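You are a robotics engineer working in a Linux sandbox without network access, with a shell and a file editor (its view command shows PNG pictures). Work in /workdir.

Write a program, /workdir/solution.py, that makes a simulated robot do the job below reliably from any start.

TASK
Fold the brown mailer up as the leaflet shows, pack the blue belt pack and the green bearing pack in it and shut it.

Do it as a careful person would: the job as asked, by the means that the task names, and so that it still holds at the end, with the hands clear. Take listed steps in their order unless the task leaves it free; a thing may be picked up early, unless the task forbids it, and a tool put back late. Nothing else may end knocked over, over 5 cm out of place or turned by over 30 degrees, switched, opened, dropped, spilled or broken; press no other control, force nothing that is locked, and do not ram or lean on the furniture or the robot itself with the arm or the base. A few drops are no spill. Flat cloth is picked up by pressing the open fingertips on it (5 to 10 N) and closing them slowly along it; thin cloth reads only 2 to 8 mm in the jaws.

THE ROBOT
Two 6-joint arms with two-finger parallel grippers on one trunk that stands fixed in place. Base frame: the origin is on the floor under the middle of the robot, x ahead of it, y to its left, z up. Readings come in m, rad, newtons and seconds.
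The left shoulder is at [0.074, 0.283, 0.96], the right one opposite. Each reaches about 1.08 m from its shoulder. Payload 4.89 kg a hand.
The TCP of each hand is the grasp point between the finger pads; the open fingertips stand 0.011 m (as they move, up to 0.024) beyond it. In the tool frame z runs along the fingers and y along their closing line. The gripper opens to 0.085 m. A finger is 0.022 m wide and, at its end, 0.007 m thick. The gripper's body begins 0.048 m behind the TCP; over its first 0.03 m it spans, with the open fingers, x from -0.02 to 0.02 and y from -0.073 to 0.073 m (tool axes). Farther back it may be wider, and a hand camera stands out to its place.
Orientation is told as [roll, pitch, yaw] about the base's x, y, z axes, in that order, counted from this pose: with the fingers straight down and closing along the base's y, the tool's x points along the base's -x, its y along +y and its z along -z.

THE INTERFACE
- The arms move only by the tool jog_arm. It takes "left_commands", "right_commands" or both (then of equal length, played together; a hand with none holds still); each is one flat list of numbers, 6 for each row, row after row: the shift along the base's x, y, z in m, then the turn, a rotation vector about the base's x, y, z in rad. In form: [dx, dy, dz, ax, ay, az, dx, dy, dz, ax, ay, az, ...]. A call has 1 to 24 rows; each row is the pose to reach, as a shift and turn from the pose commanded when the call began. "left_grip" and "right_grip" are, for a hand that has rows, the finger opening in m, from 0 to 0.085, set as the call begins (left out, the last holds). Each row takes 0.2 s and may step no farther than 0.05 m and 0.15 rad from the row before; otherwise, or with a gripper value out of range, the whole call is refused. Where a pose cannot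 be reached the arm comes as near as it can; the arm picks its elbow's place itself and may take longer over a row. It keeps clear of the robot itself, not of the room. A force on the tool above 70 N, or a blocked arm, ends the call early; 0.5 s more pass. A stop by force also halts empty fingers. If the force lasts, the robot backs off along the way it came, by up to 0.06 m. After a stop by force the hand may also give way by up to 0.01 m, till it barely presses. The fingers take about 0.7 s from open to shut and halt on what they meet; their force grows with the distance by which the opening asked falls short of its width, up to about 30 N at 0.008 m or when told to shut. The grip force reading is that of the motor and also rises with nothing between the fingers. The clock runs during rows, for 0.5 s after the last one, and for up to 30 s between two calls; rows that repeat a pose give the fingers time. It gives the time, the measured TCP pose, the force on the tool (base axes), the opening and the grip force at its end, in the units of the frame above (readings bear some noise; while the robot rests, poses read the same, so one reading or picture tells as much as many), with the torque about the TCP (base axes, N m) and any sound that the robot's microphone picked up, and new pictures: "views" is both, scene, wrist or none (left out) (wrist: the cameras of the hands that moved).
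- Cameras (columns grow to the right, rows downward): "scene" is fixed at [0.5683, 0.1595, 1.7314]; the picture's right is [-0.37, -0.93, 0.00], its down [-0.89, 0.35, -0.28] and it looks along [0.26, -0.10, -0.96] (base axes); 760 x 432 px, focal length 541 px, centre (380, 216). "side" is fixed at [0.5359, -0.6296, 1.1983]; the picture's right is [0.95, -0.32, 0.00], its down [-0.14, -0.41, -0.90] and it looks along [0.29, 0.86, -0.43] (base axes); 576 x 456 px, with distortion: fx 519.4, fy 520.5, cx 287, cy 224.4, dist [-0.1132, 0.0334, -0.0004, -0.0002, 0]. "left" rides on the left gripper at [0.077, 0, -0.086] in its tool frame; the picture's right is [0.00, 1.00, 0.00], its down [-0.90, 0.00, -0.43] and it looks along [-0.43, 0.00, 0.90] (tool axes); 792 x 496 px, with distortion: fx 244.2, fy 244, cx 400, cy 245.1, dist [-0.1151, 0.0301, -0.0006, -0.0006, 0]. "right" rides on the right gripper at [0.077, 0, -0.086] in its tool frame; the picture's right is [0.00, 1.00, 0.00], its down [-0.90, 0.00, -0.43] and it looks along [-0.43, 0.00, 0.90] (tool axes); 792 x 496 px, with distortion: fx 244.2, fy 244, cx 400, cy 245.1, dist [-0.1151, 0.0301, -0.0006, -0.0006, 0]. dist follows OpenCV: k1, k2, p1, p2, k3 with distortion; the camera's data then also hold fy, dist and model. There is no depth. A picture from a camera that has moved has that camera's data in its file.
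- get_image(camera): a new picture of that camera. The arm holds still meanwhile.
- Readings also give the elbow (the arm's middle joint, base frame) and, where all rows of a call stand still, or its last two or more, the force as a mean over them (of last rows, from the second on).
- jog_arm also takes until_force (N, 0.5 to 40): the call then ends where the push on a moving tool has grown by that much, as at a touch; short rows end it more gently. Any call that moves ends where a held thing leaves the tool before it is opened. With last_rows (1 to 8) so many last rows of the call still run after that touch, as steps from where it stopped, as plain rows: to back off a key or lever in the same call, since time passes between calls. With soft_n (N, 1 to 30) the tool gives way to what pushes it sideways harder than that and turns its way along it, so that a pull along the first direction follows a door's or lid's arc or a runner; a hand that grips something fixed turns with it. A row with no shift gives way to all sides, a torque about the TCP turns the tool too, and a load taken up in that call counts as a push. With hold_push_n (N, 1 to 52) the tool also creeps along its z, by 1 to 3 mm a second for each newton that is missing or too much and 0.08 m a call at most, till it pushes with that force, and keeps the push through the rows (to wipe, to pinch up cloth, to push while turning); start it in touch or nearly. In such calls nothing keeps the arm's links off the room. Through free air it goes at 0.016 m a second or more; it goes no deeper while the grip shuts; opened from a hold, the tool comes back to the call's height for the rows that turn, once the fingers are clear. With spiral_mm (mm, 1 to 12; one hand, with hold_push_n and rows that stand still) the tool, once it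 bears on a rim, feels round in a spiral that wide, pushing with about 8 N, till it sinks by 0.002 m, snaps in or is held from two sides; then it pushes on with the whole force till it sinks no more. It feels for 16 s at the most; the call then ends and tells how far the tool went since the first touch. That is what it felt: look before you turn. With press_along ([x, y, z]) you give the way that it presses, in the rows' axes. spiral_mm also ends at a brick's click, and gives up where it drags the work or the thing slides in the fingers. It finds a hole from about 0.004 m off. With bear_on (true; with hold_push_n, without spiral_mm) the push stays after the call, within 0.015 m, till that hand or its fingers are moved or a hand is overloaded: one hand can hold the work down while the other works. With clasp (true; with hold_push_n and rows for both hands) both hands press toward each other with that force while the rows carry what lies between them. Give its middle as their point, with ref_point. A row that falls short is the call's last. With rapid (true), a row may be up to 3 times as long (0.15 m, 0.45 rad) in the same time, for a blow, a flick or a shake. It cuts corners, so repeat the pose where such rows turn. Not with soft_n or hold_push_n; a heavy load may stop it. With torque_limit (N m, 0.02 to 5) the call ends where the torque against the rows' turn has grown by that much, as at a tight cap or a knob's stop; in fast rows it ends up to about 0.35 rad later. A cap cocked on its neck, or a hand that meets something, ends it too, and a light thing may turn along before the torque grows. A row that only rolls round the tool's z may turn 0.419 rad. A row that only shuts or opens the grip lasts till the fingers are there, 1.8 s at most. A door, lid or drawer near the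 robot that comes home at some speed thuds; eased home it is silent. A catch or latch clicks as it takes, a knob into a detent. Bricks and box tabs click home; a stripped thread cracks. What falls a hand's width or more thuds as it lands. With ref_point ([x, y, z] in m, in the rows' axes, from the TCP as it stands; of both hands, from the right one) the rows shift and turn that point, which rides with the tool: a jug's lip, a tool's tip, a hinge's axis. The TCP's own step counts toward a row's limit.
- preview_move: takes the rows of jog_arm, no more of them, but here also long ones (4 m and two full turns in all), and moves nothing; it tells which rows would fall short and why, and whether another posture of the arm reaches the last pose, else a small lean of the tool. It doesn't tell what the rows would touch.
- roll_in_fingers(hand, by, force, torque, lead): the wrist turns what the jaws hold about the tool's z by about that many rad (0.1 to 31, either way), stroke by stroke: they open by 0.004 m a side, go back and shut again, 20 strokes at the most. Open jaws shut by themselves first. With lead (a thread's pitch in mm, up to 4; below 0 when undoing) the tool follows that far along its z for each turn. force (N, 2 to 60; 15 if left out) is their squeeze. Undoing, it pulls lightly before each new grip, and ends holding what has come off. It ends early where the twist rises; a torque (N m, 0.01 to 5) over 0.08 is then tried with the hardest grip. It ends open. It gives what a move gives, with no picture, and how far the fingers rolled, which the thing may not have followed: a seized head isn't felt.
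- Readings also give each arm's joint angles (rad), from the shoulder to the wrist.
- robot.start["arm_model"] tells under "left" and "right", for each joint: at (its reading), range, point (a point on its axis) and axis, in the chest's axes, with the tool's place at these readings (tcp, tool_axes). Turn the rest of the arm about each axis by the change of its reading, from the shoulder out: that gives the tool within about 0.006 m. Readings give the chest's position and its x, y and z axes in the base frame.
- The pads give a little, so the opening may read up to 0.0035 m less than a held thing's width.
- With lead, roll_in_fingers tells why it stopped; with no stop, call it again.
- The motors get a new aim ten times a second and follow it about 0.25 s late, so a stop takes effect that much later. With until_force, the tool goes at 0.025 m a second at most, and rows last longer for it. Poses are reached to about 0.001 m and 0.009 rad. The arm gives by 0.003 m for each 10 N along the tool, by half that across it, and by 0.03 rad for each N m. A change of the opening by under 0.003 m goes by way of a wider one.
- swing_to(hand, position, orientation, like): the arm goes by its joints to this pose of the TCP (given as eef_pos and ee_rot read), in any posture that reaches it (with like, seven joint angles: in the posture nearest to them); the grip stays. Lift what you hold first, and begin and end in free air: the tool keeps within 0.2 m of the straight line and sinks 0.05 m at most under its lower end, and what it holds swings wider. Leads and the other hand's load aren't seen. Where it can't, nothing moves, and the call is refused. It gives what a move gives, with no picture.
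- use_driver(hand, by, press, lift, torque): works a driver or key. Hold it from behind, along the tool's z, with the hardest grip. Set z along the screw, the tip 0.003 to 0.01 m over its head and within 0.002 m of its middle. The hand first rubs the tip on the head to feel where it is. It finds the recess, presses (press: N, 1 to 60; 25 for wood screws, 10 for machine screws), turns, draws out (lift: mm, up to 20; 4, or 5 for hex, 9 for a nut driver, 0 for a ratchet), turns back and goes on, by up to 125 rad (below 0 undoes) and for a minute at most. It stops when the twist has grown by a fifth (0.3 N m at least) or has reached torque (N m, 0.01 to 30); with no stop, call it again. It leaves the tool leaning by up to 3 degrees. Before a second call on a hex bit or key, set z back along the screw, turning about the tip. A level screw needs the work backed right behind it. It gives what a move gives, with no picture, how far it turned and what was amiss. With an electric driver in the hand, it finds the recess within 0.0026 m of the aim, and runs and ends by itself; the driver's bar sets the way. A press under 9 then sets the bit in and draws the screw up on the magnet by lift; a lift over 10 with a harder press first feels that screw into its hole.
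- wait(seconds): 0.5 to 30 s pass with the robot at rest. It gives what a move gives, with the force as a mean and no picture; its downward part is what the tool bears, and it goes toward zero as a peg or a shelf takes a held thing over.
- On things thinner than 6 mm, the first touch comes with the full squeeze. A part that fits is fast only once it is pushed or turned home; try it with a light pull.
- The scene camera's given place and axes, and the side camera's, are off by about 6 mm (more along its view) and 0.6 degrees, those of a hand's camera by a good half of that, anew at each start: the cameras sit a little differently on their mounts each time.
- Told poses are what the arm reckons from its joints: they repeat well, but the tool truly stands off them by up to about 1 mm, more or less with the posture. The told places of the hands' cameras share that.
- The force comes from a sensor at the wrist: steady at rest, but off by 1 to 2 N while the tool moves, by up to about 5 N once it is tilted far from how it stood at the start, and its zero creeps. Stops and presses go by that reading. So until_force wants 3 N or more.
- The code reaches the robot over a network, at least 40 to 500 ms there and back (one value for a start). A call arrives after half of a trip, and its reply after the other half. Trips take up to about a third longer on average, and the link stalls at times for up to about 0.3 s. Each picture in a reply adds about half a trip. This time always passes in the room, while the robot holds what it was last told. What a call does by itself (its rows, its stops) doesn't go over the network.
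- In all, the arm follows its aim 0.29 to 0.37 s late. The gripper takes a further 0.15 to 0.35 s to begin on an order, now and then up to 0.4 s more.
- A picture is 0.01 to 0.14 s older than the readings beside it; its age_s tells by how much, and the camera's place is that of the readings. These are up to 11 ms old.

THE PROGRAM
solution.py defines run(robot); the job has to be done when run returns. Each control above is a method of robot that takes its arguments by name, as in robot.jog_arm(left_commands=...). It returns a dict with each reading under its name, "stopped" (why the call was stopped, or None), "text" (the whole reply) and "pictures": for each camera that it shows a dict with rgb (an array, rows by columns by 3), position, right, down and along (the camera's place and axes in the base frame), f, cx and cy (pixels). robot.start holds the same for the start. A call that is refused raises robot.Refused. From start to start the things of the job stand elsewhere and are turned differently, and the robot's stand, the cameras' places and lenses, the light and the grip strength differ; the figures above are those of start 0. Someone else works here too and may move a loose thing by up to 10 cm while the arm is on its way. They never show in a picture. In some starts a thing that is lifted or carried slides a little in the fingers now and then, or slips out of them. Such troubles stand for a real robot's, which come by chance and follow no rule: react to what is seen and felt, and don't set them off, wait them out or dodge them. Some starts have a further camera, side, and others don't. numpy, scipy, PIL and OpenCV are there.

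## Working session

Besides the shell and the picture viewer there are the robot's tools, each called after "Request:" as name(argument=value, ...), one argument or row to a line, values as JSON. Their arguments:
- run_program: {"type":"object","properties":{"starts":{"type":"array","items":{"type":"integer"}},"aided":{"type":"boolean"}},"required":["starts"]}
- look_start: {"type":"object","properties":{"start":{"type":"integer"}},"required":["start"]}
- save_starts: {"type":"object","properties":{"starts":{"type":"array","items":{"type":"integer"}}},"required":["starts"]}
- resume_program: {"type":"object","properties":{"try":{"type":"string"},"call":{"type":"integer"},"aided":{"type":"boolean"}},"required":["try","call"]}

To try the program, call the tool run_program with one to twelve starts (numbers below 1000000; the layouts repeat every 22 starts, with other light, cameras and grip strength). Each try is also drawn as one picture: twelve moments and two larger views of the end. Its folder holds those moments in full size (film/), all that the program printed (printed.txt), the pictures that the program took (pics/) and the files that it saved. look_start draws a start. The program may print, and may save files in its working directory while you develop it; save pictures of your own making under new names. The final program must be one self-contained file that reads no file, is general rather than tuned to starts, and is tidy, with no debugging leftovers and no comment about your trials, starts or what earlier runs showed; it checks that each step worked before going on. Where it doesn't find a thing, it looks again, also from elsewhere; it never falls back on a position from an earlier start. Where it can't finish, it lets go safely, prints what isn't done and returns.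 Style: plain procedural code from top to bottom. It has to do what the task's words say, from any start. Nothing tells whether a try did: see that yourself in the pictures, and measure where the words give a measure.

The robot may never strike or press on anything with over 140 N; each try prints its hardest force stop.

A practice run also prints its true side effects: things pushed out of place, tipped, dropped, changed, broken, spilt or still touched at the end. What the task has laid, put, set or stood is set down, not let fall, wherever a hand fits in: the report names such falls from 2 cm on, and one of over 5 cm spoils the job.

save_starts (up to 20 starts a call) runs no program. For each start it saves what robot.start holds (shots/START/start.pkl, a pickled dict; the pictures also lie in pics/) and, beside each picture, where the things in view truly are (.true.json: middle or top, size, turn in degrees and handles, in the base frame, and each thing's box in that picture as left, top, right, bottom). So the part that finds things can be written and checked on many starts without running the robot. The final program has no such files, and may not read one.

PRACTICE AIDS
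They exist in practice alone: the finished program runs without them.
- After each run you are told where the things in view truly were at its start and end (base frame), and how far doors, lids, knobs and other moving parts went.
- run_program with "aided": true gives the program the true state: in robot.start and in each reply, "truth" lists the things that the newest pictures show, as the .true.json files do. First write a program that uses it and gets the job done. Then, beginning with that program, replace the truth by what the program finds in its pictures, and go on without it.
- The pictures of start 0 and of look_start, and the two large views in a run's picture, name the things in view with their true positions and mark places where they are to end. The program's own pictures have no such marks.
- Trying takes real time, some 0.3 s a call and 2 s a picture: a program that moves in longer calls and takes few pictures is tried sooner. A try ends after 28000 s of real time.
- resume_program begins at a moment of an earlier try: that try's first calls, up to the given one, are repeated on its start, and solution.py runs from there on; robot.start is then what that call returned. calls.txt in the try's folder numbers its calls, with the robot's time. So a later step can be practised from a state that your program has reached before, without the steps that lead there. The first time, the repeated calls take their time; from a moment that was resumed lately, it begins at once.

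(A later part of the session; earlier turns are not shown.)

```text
truly, parts that move: brown mailer left inner wall turns from 90 (shut) to 0 (open) degrees: 0 at the start, 0 to 110 on the way, 101.2 at the end; brown mailer left wall top turns from 90 (shut) to 0 (open) degrees: 0 at the start, 0 to 91.4 on the way, 77.9 at the end; brown mailer left outer wall turns from 90 (shut) to 0 (open) degrees: -0 at the start, -0 to 90.4 on the way, 89.6 at the end; brown mailer left back ear turns from 90 (shut) to 0 (open) degrees: 0 at the start, -16.3 to 157.9 on the way, 90 at the end; brown mailer right front ear turns from 90 (shut) to 0 (open) degrees: -0 at the start, -21.6 to 156 on the way, 90 at the end; brown mailer left front ear turns from 90 (shut) to 0 (open) degrees: -0 at the start, -21.6 to 161.9 on the way, 90 at the end; brown mailer right inner wall turns from 90 (shut) to 0 (open) degrees: 0 at the start, 0 to 108.5 on the way, 101 at the end; brown mailer right wall top turns from 90 (shut) to 0 (open) degrees: 0 at the start, 0 to 97.2 on the way, 78.1 at the end
Not done, the mailer is not packed and shut: the mailer is not to be seen as it should be.

start 16: the program ran to its end; ended at 335 s after 172 calls; force stops 0; side effects: none; picture: runs/042_start16/film.png
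truly, at the start (base frame, m): brown mailer middle [0.778, 0.233, 0.741], turned -67.0 degrees; blue belt pack middle [1.033, 0.486, 0.748], turned -94.0 degrees; brown mailer inside top [0.782, 0.235, 0.743], turned -67.0 degrees; green bearing pack middle [0.973, -0.028, 0.748], turned -58.0 degrees; brown mailer left front ear middle [0.656, 0.306, 0.741], turned to -0.0 degrees (shut 90.0, open 0.0); brown mailer left inner wall middle [0.706, 0.405, 0.741], turned to 0.0 degrees (shut 90.0, open 0.0); brown mailer left wall top middle [0.718, 0.376, 0.741], turned to 0.0 degrees (shut 90.0, open 0.0); brown mailer left outer wall middle [0.731, 0.346, 0.741], turned to -0.0 degrees (shut 90.0, open 0.0); brown mailer front wall middle [0.7, 0.2, 0.741], turned to 0.0 degrees (shut 90.0, open 0.0); brown mailer left back ear middle [0.811, 0.372, 0.741], turned to 0.0 degrees (shut 90.0, open 0.0); brown mailer right front ear middle [0.745, 0.095, 0.741], turned to -0.0 degrees (shut 90.0, open 0.0); brown mailer back wall middle [0.857, 0.266, 0.741], turned to -0.0 degrees (shut 90.0, open 0.0)
truly, at the end (base frame, m): brown mailer middle [0.727, 0.173, 0.741], turned -89.0 degrees; blue belt pack middle [1.053, 0.487, 0.748], turned -93.0 degrees; brown mailer inside top [0.731, 0.173, 0.743], turned -89.0 degrees; green bearing pack middle [0.973, -0.028, 0.748], turned -58.0 degrees; brown mailer left lid wing middle [0.822, 0.272, 0.843], turned to 46.1 degrees (shut 90.0, open 0.0); brown mailer right wall top middle [0.729, 0.083, 0.8], turned to 88.2 degrees (shut 90.0, open 0.0); brown mailer right lid wing middle [0.826, 0.079, 0.843], turned to 48.5 degrees (shut 90.0, open 0.0); brown mailer right front ear middle [0.695, 0.082, 0.771],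 turned to 89.4 degrees (shut 90.0, open 0.0); mailer leaflet middle [1.171, 0.22, 0.883], turned -90.0 degrees; brown mailer right outer wall middle [0.729, 0.08, 0.771], turned to 89.5 degrees (shut 90.0, open 0.0); brown mailer right inner wall middle [0.729, 0.087, 0.771], turned to 91.1 degrees (shut 90.0, open 0.0); brown mailer tuck flap middle [0.899, 0.176, 0.874], turned to -0.0 degrees (shut 90.0, open 0.0); brown mailer right back ear middle [0.762, 0.084, 0.77], turned to 89.5 degrees (shut 90.0, open 0.0); brown mailer lid middle [0.832, 0.175, 0.83], turned to -54.6 degrees (shut 90.0, open 0.0); brown mailer front wall middle [0.668, 0.172, 0.77], turned to 84.9 degrees (shut 90.0, open 0.0); brown mailer left back ear middle [0.758, 0.264, 0.77], turned to 89.5 degrees (shut 90.0, open 0.0)
truly, parts that move: brown mailer left front ear turns from 90 (shut) to 0 (open) degrees: -0 at the start, -17.6 to 160.1 on the way, 89.5 at the end; brown mailer left inner wall turns from 90 (shut) to 0 (open) degrees: 0 at the start, 0 to 117.4 on the way, 97.4 at the end; brown mailer left wall top turns from 90 (shut) to 0 (open) degrees: 0 at the start, 0 to 83.2 on the way, 81.8 at the end; brown mailer left outer wall turns from 90 (shut) to 0 (open) degrees: -0 at the start, -0 to 90.5 on the way, 89.5 at the end; brown mailer front wall turns from 90 (shut) to 0 (open) degrees: 0 at the start, -0.9 to 141.9 on the way, 84.9 at the end; brown mailer left back ear turns from 90 (shut) to 0 (open) degrees: 0 at the start, -19.2 to 155.5 on the way, 89.5 at the end; brown mailer right front ear turns from 90 (shut) to 0 (open) degrees: -0 at the start, -17.6 to 157.8 on the way, 89.4 at the end; brown mailer back wall turns from 90 (shut) to 0 (open) degrees: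 -0 at the start, -0.4 to 143.5 on the way, 87.9 at the end
Not done, the mailer is not packed and shut: a pose was out of reach.

start 18: the program ran to its end; ended at 531 s after 256 calls; force stops 0; side effects: none; picture: runs/042_start18/film.png
truly, at the start (base frame, m): brown mailer middle [0.781, 0.16, 0.741], turned -71.0 degrees; blue belt pack middle [0.965, 0.397, 0.748], turned 168.0 degrees; brown mailer inside top [0.785, 0.162, 0.743], turned -71.0 degrees; green bearing pack middle [1.032, -0.019, 0.748], turned -159.0 degrees; brown mailer left inner wall middle [0.722, 0.337, 0.741], turned to 0.0 degrees (shut 90.0, open 0.0); brown mailer left wall top middle [0.732, 0.307, 0.741], turned to 0.0 degrees (shut 90.0, open 0.0); brown mailer left outer wall middle [0.742, 0.276, 0.741], turned to -0.0 degrees (shut 90.0, open 0.0); brown mailer left front ear middle [0.665, 0.242, 0.741], turned to -0.0 degrees (shut 90.0, open 0.0); brown mailer right front ear middle [0.738, 0.025, 0.741], turned to -0.0 degrees (shut 90.0, open 0.0); brown mailer left back ear middle [0.825, 0.296, 0.741], turned to 0.0 degrees (shut 90.0, open 0.0); brown mailer front wall middle [0.701, 0.133, 0.741], turned to 0.0 degrees (shut 90.0, open 0.0); brown mailer right inner wall middle [0.841, -0.017, 0.741], turned to 0.0 degrees (shut 90.0, open 0.0); brown mailer left lid wing middle [0.91, 0.313, 0.741], turned to 0.0 degrees (shut 90.0, open 0.0); brown mailer right wall top middle [0.831, 0.014, 0.741], turned to 0.0 degrees (shut 90.0, open 0.0); brown mailer right outer wall middle [0.82, 0.044, 0.741], turned to -0.0 degrees (shut 90.0, open 0.0)
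truly, at the end (base frame, m): brown mailer middle [0.731, 0.174, 0.741], turned -85.0 degrees; blue belt pack middle [0.762, 0.18, 0.751], turned 96.0 degrees; brown mailer inside top [0.735, 0.175, 0.743], turned -85.0 degrees; green bearing pack middle [0.709, 0.174, 0.751], turned -85.0 degrees; brown mailer right wall top middle [0.739, 0.084, 0.799], turned to 92.1 degrees (shut 90.0, open 0.0); brown mailer left wall top middle [0.724, 0.264, 0.8], turned to 87.5 degrees (shut 90.0, open 0.0); brown mailer right outer wall middle [0.739, 0.081, 0.771], turned to 89.5 degrees (shut 90.0, open 0.0); brown mailer left outer wall middle [0.724, 0.268, 0.771], turned to 89.5 degrees (shut 90.0, open 0.0); brown mailer right lid wing middle [0.738, 0.094, 0.776], turned to 92.3 degrees (shut 90.0, open 0.0); brown mailer right inner wall middle [0.738, 0.088, 0.771], turned to 87.2 degrees (shut 90.0, open 0.0); brown mailer right front ear middle [0.705, 0.082, 0.771], turned to 89.4 degrees (shut 90.0, open 0.0); brown mailer right back ear middle [0.769, 0.087, 0.769], turned to 89.5 degrees (shut 90.0, open 0.0); brown mailer left lid wing middle [0.725, 0.256, 0.776], turned to 89.4 degrees (shut 90.0, open 0.0); brown mailer left inner wall middle [0.724, 0.261, 0.771], turned to 91.8 degrees (shut 90.0, open 0.0); brown mailer left back ear middle [0.755, 0.267, 0.769], turned to 89.5 degrees (shut 90.0, open 0.0); brown mailer left front ear middle [0.69, 0.262, 0.771], turned to 89.4 degrees (shut 90.0, open 0.0)
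truly, parts that move: brown mailer left inner wall turns from 90 (shut) to 0 (open) degrees: 0 at the start, 0 to 110.2 on the way, 91.8 at the end; brown mailer left wall top turns from 90 (shut) to 0 (open) degrees: 0 at the start, 0 to 90.2 on the way, 87.5 at the end; brown mailer left outer wall turns from 90 (shut) to 0 (open) degrees: -0 at the start, -0 to 90.4 on the way, 89.5 at the end; brown mailer left front ear turns from 90 (shut) to 0 (open) degrees: -0 at the start, -21.8 to 156.9 on the way, 89.4 at the end; brown mailer right front ear turns from 90 (shut) to 0 (open) degrees: -0 at the start, -21.8 to 155.1 on the way, 89.4 at the end; brown mailer left back ear turns from 90 (shut) to 0 (open) degrees: 0 at the start, -16.1 to 156.5 on the way, 89.5 at the end; brown mailer front wall turns from 90 (shut) to 0 (open) degrees: 0 at the start, -1.1 to 143.2 on the way, 84.7 at the end; brown mailer right inner wall turns from 90 (shut) to 0 (open) degrees: 0 at the start, 0 to 108.9 on the way, 87.2 at the end
The mailer is folded, packed and shut.

start 19: the program ran to its end; ended at 552 s after 266 calls; force stops 0; side effects: none; picture: runs/042_start19/film.png
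truly, at the start (base frame, m): brown mailer middle [0.726, 0.112, 0.741], turned -103.0 degrees; blue belt pack middle [0.964, 0.332, 0.748], turned 106.0 degrees; brown mailer inside top [0.73, 0.111, 0.743], turned -103.0 degrees; green bearing pack middle [1.054, -0.146, 0.748], turned 34.0 degrees; brown mailer right inner wall middle [0.682, -0.069, 0.741], turned to 0.0 degrees (shut 90.0, open 0.0); brown mailer right wall top middle [0.69, -0.038, 0.741], turned to 0.0 degrees (shut 90.0, open 0.0); brown mailer right outer wall middle [0.697, -0.007, 0.741], turned to -0.0 degrees (shut 90.0, open 0.0); brown mailer right front ear middle [0.617, 0.02, 0.741], turned to -0.0 degrees (shut 90.0, open 0.0); brown mailer right back ear middle [0.781, -0.019, 0.741], turned to 0.0 degrees (shut 90.0, open 0.0); brown mailer left front ear middle [0.671, 0.244, 0.741], turned to -0.0 degrees (shut 90.0, open 0.0); brown mailer left inner wall middle [0.769, 0.294, 0.741], turned to 0.0 degrees (shut 90.0, open 0.0); green cloth middle [0.738, -0.399, 0.755], its own corners [[0.784, -0.355, 0.741], [0.672, -0.386, 0.741], [0.655, -0.457, 0.741], [0.863, -0.426, 0.741]], 30% lying open; brown mailer left wall top middle [0.762, 0.263, 0.741], turned to 0.0 degrees (shut 90.0, open 0.0); brown mailer left outer wall middle [0.754, 0.231, 0.741], turned to -0.0 degrees (shut 90.0, open 0.0); purple dusting nozzle middle [0.902, -0.305, 0.779], turned -90.0 degrees; brown mailer right lid wing middle [0.867, -0.028, 0.741], turned to 0.0 degrees (shut 90.0, open 0.0)
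truly, at the end (base frame, m): brown mailer middle [0.674, 0.096, 0.741], turned -88.0 degrees; blue belt pack middle [0.701, 0.096, 0.751], turned 92.0 degrees; brown mailer inside top [0.678, 0.096, 0.743], turned -88.0 degrees; green bearing pack middle [0.649, 0.094, 0.751], turned 92.0 degrees; brown mailer left wall top middle [0.67, 0.186, 0.8], turned to 89.4 degrees (shut 90.0, open 0.0); brown mailer right wall top middle [0.677, 0.006, 0.799], turned to 92.8 degrees (shut 90.0, open 0.0); brown mailer left outer wall middle [0.67, 0.19, 0.771], turned to 89.5 degrees (shut 90.0, open 0.0); brown mailer right outer wall middle [0.677, 0.003, 0.771], turned to 89.5 degrees (shut 90.0, open 0.0); brown mailer left lid wing middle [0.671, 0.178, 0.776], turned to 90.3 degrees (shut 90.0, open 0.0); brown mailer left inner wall middle [0.671, 0.182, 0.771], turned to 89.9 degrees (shut 90.0, open 0.0); brown mailer left back ear middle [0.701, 0.187, 0.769], turned to 89.5 degrees (shut 90.0, open 0.0); brown mailer left front ear middle [0.636, 0.185, 0.771], turned to 89.5 degrees (shut 90.0, open 0.0); brown mailer right front ear middle [0.643, 0.005, 0.771], turned to 89.5 degrees (shut 90.0, open 0.0); brown mailer right lid wing middle [0.677, 0.015, 0.776], turned to 92.3 degrees (shut 90.0, open 0.0); brown mailer right inner wall middle [0.677, 0.01, 0.771], turned to 86.5 degrees (shut 90.0, open 0.0); brown mailer right back ear middle [0.708, 0.007, 0.769], turned to 89.5 degrees (shut 90.0, open 0.0)
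truly, parts that move: brown mailer right inner wall turns from 90 (shut) to 0 (open) degrees: 0 at the start, 0 to 108.9 on the way, 86.5 at the end; brown mailer right wall top turns from 90 (shut) to 0 (open) degrees: 0 at the start, 0 to 97.7 on the way, 92.8 at the end; brown mailer right outer wall turns from 90 (shut) to 0 (open) degrees: -0 at the start, -0 to 90.4 on the way, 89.5 at the end; brown mailer right front ear turns from 90 (shut) to 0 (open) degrees: -0 at the start, -14.6 to 158.3 on the way, 89.5 at the end; brown mailer right back ear turns from 90 (shut) to 0 (open) degrees: 0 at the start, -16.8 to 158.4 on the way, 89.5 at the end; brown mailer left front ear turns from 90 (shut) to 0 (open) degrees: -0 at the start, -14.6 to 161.3 on the way, 89.5 at the end; brown mailer left inner wall turns from 90 (shut) to 0 (open) degrees: 0 at the start, 0 to 110.1 on the way, 89.9 at the end; brown mailer left wall top turns from 90 (shut) to 0 (open) degrees: 0 at the start, 0 to 92.5 on the way, 89.4 at the end
The mailer is folded, packed and shut.

start 21: the program ran to its end; ended at 487 s after 270 calls; force stops 0; side effects: none; picture: runs/042_start21/film.png
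truly, at the start (base frame, m): brown mailer middle [0.759, 0.257, 0.741], turned -90.0 degrees; blue belt pack middle [0.952, 0.445, 0.748], turned -14.0 degrees; brown mailer inside top [0.763, 0.257, 0.743], turned -90.0 degrees; green bearing pack middle [0.973, -0.041, 0.748], turned 135.0 degrees; brown mailer left front ear middle [0.676, 0.373, 0.741], turned to -0.0 degrees (shut 90.0, open 0.0); brown mailer front wall middle [0.674, 0.258, 0.741], turned to 0.0 degrees (shut 90.0, open 0.0); brown mailer left outer wall middle [0.76, 0.38, 0.741], turned to -0.0 degrees (shut 90.0, open 0.0); brown mailer left wall top middle [0.76, 0.412, 0.741], turned to 0.0 degrees (shut 90.0, open 0.0); brown mailer left inner wall middle [0.76, 0.444, 0.741], turned to 0.0 degrees (shut 90.0, open 0.0); brown mailer left back ear middle [0.844, 0.372, 0.741], turned to 0.0 degrees (shut 90.0, open 0.0); brown mailer right front ear middle [0.675, 0.143, 0.741], turned to -0.0 degrees (shut 90.0, open 0.0); brown mailer back wall middle [0.845, 0.257, 0.741], turned to -0.0 degrees (shut 90.0, open 0.0); brown mailer right inner wall middle [0.758, 0.071, 0.741], turned to 0.0 degrees (shut 90.0, open 0.0); brown mailer right outer wall middle [0.759, 0.135, 0.741], turned to -0.0 degrees (shut 90.0, open 0.0); brown mailer right wall top middle [0.759, 0.103, 0.741], turned to 0.0 degrees (shut 90.0, open 0.0); brown mailer left lid wing middle [0.93, 0.36, 0.741], turned to 0.0 degrees (shut 90.0, open 0.0)
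truly, at the end (base frame, m): brown mailer middle [0.672, 0.156, 0.741], turned -91.0 degrees; blue belt pack middle [0.695, 0.157, 0.751], turned -91.0 degrees; brown mailer inside top [0.676, 0.156, 0.743], turned -91.0 degrees; green bearing pack middle [0.691, -0.07, 0.748], turned 135.0 degrees; brown mailer left lid wing middle [0.775, 0.25, 0.842], turned to 49.4 degrees (shut 90.0, open 0.0); brown mailer right lid wing middle [0.772, 0.06, 0.843], turned to 52.5 degrees (shut 90.0, open 0.0); brown mailer right wall top middle [0.671, 0.066, 0.8], turned to 87.6 degrees (shut 90.0, open 0.0); brown mailer left wall top middle [0.673, 0.246, 0.8], turned to 84.5 degrees (shut 90.0, open 0.0); brown mailer right front ear middle [0.636, 0.066, 0.772], turned to 89.4 degrees (shut 90.0, open 0.0); brown mailer right outer wall middle [0.671, 0.062, 0.771], turned to 89.5 degrees (shut 90.0, open 0.0); brown mailer left outer wall middle [0.673, 0.249, 0.771], turned to 89.5 degrees (shut 90.0, open 0.0); brown mailer left front ear middle [0.639, 0.246, 0.772], turned to 89.4 degrees (shut 90.0, open 0.0); brown mailer left inner wall middle [0.673, 0.242, 0.772], turned to 94.7 degrees (shut 90.0, open 0.0); brown mailer right inner wall middle [0.671, 0.069, 0.771], turned to 91.7 degrees (shut 90.0, open 0.0); brown mailer left back ear middle [0.708, 0.246, 0.772], turned to 89.4 degrees (shut 90.0, open 0.0); brown mailer right back ear middle [0.705, 0.065, 0.772], turned to 89.4 degrees (shut 90.0, open 0.0)
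truly, parts that move: brown mailer left front ear turns from 90 (shut) to 0 (open) degrees: -0 at the start, -12.8 to 160.9 on the way, 89.4 at the end; brown mailer front wall turns from 90 (shut) to 0 (open) degrees: 0 at the start, -0.8 to 139.4 on the way, 84.1 at the end; brown mailer left outer wall turns from 90 (shut) to 0 (open) degrees: -0 at the start, -0 to 90.4 on the way, 89.5 at the end; brown mailer left wall top turns from 90 (shut) to 0 (open) degrees: 0 at the start, 0 to 85.9 on the way, 84.5 at the end; brown mailer left inner wall turns from 90 (shut) to 0 (open) degrees: 0 at the start, 0 to 116.1 on the way, 94.7 at the end; brown mailer left back ear turns from 90 (shut) to 0 (open) degrees: 0 at the start, -17.7 to 157.8 on the way, 89.4 at the end; brown mailer right front ear turns from 90 (shut) to 0 (open) degrees: -0 at the start, -12.8 to 158.5 on the way, 89.4 at the end; brown mailer back wall turns from 90 (shut) to 0 (open) degrees: -0 at the start, -0.4 to 143.2 on the way, 84.1 at the end
Not done, the mailer is not packed and shut: the green pack could not be laid in the box.
```

```bash
cd /workdir && ls runs | tail -20 && wc -l n/*.py
```

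```text
037_start3
038_start3
039_start3
040_start3
041_start0
041_start11
041_start3
041_start8
042_start1
042_start15
042_start16
042_start18
042_start19
042_start2
042_start21
042_start4
042_start5
042_start6
042_start7
042_start8
   66 n/a_base.py
  359 n/b_see.py
  238 n/c_move.py
  726 n/d_steps.py
   78 n/dry.py
    6 n/ed.py
   42 n/t.py
   88 n/z_dev.py
 1603 total
```

```bash
cd /workdir && cat n/a_base.py n/c_move.py
```

```text
"""Fold a roll-end mailer, pack two packs in it and shut it.

Lengths are in mm and angles in degrees. Most places are given in the mailer's
frame: origin on the table under the middle of its base, x to the right as seen
from its front, y toward the lid, z up.
"""
import cv2
import numpy as np
from scipy.spatial.transform import Rotation

HANDS = ('left', 'right')
SIDE = {'left': -1, 'right': 1}
OTHER = {'left': 'right', 'right': 'left'}
TABLE = 740.0    # a first guess at the table's height, which is then measured
INSET = 32.0     # the middle of the base lies this far behind the table's edge while it is folded
DOWN = np.diag([-1.0, 1.0, -1.0])

S = {}


class GiveUp(Exception):
    """A step did not work and cannot be made good."""


# ---------------------------------------------------------------- geometry

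def vec(*a):
    return np.array(a, float)


def unit(v):
    v = np.asarray(v, float)
    return v / np.linalg.norm(v)


def sin(a):
    return np.sin(np.radians(a))


def cos(a):
    return np.cos(np.radians(a))


def turn(rotvec):
    return cv2.Rodrigues(np.radians(np.asarray(rotvec, float)))[0]


def rx(a):
    return turn([a, 0, 0])


def ry(a):
    return turn([0, a, 0])


def rz(a):
    return turn([0, 0, a])


def rotvec_of(R):
    return Rotation.from_matrix(R).as_rotvec(degrees=True)


def wrap(a, period=360):
    return (a + period / 2) % period - period / 2


# ---------------------------------------------------------------- hands

def frame():
    """Axes and origin of the mailer's frame."""
    q = S['mailer']
    return rz(q['yaw']), vec(q['x'], q['y'], q['z'])


def to_base(point):
    M, origin = frame()
    return origin + M @ vec(*point)


def to_mailer(point):
    M, origin = frame()
    return M.T @ (point - origin)


def on_panel(name, point):
    """Where a point of the flat blank is now, in the mailer's frame."""
    turns, shifts = place_panels(S['mailer'])
    i = list(PANELS).index(name)
    return to_mailer(turns[i] @ vec(*point) + shifts[i])


def lean(tilt=0, toward=0, camera=-90):
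    """A hand that leans toward one azimuth (0 right, -90 front), with its camera at another."""
    return turn(tilt * vec(-sin(toward), cos(toward), 0)) @ rz(camera - 180) @ DOWN


def outward(h):
    return 90 - 90 * SIDE[h]


def tip_depth(opening):
    """How far the fingertips stand beyond the TCP."""
    return np.sqrt(57.5 ** 2 - (opening / 2 - 5.5) ** 2) - 33


def tip(point, R, opening=0, offset=(0, 0, 0)):
    """The pose that puts the middle of the fingertips, or a point offset from it, at a point of the mailer."""
    R = frame()[0] @ R
    return to_base(point) - R @ (vec(0, 0, tip_depth(opening)) + offset), R


def measured(h):
    reply = S['reply']
    return 1000 * vec(*reply[h + '_eef_pos']), Rotation.from_euler('xyz', reply[h + '_ee_rot']).as_matrix() @ DOWN


def opening_of(h):
    return 1000 * S['reply'][h + '_grip_width']


def tip_of(h):
    p, R = measured(h)
    return to_mailer(p + R[:, 2] * tip_depth(min(85, opening_of(h))))


def shifted(pose, by):
    return pose[0] + frame()[0] @ vec(*by), pose[1]


def here(h, by=(0, 0, 0)):
    return shifted(S['aim'][h], by)


def between(a, b, t):
    return a[0] + t * (b[0] - a[0]), turn(t * rotvec_of(b[1] @ a[1].T)) @ a[1]


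def rows_along(paths, step, pause):
    """Cut the hands' paths into rows of equal number."""
    rows = {h: [S['aim'][h]] for h in paths}
    for i in range(max(map(len, paths.values()))):
        legs = {h: (rows[h][-1], path[min(i, len(path) - 1)]) for h, path in paths.items()}
        count = max(max(np.linalg.norm(b[0] - a[0]) / step, np.linalg.norm(rotvec_of(b[1] @ a[1].T)) / 8)
                    for a, b in legs.values())
        count = max(1, int(np.ceil(count - 1e-6)))
        for h, (a, b) in legs.items():
            rows[h] += [between(a, b, k / count) for k in range(1, count + 1)]
    return {h: r[1:] + r[-1:] * pause for h, r in rows.items()}


def stopping_point(h, poses):
    """The aim at which a move along these poses was stopped, and the row in which that lies."""
    p = measured(h)[0]
    spots = []
    for a, b in zip(poses, poses[1:]):
        d = b[0] - a[0]
        spots.append(between(a, b, np.clip((p - a[0]) @ d / max(d @ d, 1e-9), 0, 1)))
    i = int(np.argmin([np.linalg.norm(spot[0] - p) for spot in spots]))
    return (spots[i] if np.linalg.norm(spots[i][0] - p) < 3 else measured(h)), i


def move(paths, grips=None, step=40, pause=1, carrying=False, **options):
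    """Move the hands along their paths. False if a touch, or the loss of what is carried, ended it."""
    rows = rows_along({h: p if isinstance(p, list) else [p] for h, p in paths.items()}, step, pause)
    grips = {h + '_grip': float(w) / 1000 for h, w in (grips or {}).items() if w is not None}
    while any(rows.values()):
        commands = {}
        for h in rows:
            p0, R0 = S['aim'][h]
            commands[h + '_commands'] = [float(v) for p, R in rows[h][:24]
                                         for v in np.r_[(p - p0) / 1000, np.radians(rotvec_of(R @ R0.T))]]
        reply = S['reply'] = S['robot'].jog_arm(**commands, **grips, **options)
        S['clicks'] += reply['text'].count('click')
        stopped, grips, done = reply['stopped'] or '', {}, 24
        for h in rows:
            if stopped:
                S['aim'][h], done = stopping_point(h, [S['aim'][h]] + rows[h][:24])
            else:
                S['aim'][h] = rows[h][:24][-1]
            if 'the measured one' in stopped and 'until_force' not in options or 'out of reach' in reply['text']:
                S['aim'][h] = measured(h)
        if 'passed its limit' in stopped:
            raise GiveUp('a hand ran into something')
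        if 'out of reach' in reply['text']:
            raise GiveUp('a pose was out of reach')
        if 'left the tool' in stopped and not carrying:
            rows = rows_along({h: r[done:] for h, r in rows.items()}, step, 0)
        elif stopped:
            return False
        else:
            rows = {h: r[24:] for h, r in rows.items()}
    return True


def go(h, path, grip=None, **options):
    return move({h: path}, {h: grip}, **options)


def both(path_of, grip=None, **options):
    return move({h: path_of(h) for h in HANDS}, dict.fromkeys(HANDS, grip), **options)


def set_grip(h, grip):
    go(h, here(h), grip, pause=3)


def press(h, force, grip=None, pause=5):
    """Press straight down with this force, and keep it up until the hand is next moved."""
    go(h, here(h), grip, pause=pause, hold_push_n=force, bear_on=True, press_along=[0, 0, -1])
    S['aim'][h] = measured(h)


def bear_down(h, force):
    """Lower the hand onto what is just under it and hold that down."""
    if go(h, here(h, (0, 0, -25)), until_force=4, pause=0):
        raise GiveUp('nothing was under the hand that should hold the mailer')
    press(h, force)


def ease_off(h, grip=None, by=(0, 0, 16)):
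    """Take a pressing hand off its work, and note where it then truly is."""
    go(h, here(h, by), grip)
    S['aim'][h] = measured(h)


def home(h):
    return tip((SIDE[h] * 200, 0, 135), lean())


def reach_to_spare(h, pose):
    """By how much the arm could still stretch in this pose."""
    p, R = pose
    wrist = p - 242 * R[:, 2] - vec(60, -420 * SIDE[h], 960)
    out = np.sqrt(max(wrist[0] ** 2 + wrist[1] ** 2 - 134 ** 2, 1))
    bearing = np.degrees(np.arctan2(wrist[1], wrist[0]) - SIDE[h] * np.arctan2(134, out))
    ahead, aside = vec(cos(bearing), sin(bearing), 0), vec(-sin(bearing), cos(bearing), 0)
    link = unit(np.cross(R[:, 2], aside))
    return 817 - np.linalg.norm(out * ahead + vec(0, 0, wrist[2]) - 100 * link * np.sign(link @ ahead))


def clearance(pose, opening):
    """Least distance between a hand in this pose and the edges of the mailer's panels."""
    p, R = pose
    turns, shifts = place_panels(S['mailer'])
    points = (np.einsum('nij,nj->ni', turns[RIM[0]], RIM[1]) + shifts[RIM[0]] - p) @ R
    points[:, 2] -= tip_depth(opening)
    half = opening / 2
    parts = [((0, 0, -18), (11, half + 10, 18)), ((0, 0, -48), (20, half / 2 + 36, 12)),
             ((0, 0, -80), (20, half / 7 + 62, 20)), ((0, 0, -200), (42, 48, 100)), ((72, 0, -112), (26, 24, 24))]
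    return min(np.linalg.norm(np.maximum(np.abs(points - middle) - size, 0), axis=1).min() for middle, size in parts)


# ---------------------------------------------------------------- looking

def take(*cameras):
    return [make_shot(c, S['robot'].get_image(camera=c)['pictures'][c]) for c in cameras]


def usual_slack(q):
    slack = {'x': 6, 'y': 6, 'yaw': 3}
    for name in list(PANELS)[1:]:
        slack[name] = 1 if abs(q[name]) < 4 else 2 if name.endswith(('top', 'inner')) else 6
    return slack


def look(*hands, **expected):
    """Find the mailer again from these hands. True if the folds named have come to the angles expected."""
    shots = S['shots'] = take(*(hands or HANDS))
    before = S['mailer']
    after = {**before, **{name.replace('_', ' '): angle for name, angle in expected.items()}}
    q, agree, _ = fit_mailer(shots, after, usual_slack(after))
    changed = True
    if expected and agree < 0.9:
        old, old_agree, _ = fit_mailer(shots, before, usual_slack(before))
        if old_agree > agree + 0.05 and max(abs(old[k] - after[k]) for k in PANELS) > 20:
            q, agree, changed = old, old_agree, False
    if agree < 0.6:
        q, agree = max([(q, agree), search_around(shots, after)], key=lambda f: f[1])
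    if agree < 0.4:
        raise GiveUp('the mailer is not to be seen as it should be')
    S['mailer'], S['agree'] = q, agree
    return changed


def search_around(shots, guess):
    """Fit a mailer that may have been moved by a hand's width."""
    fits = []
    for dx in range(-90, 91, 45):
        for dy in range(-90, 91, 45):
            start = {**guess, 'x': guess['x'] + dx, 'y': guess['y'] + dy}
            fits.append(fit_mailer(shots, start, {'x': 40, 'y': 40, 'yaw': 15}, (45, 30, 18, 10, 6))[:2])
    q = max(fits, key=lambda f: f[1])[0]
    return fit_mailer(shots, q, usual_slack(q))[:2]


def fold(change, cameras, what, **expected):
    """Make a fold and see that it is there; make it once more if it is not."""
    for _ in range(2):
        change()
        if look(*cameras, **expected):
            return
    raise GiveUp(what + ' would not fold')
```

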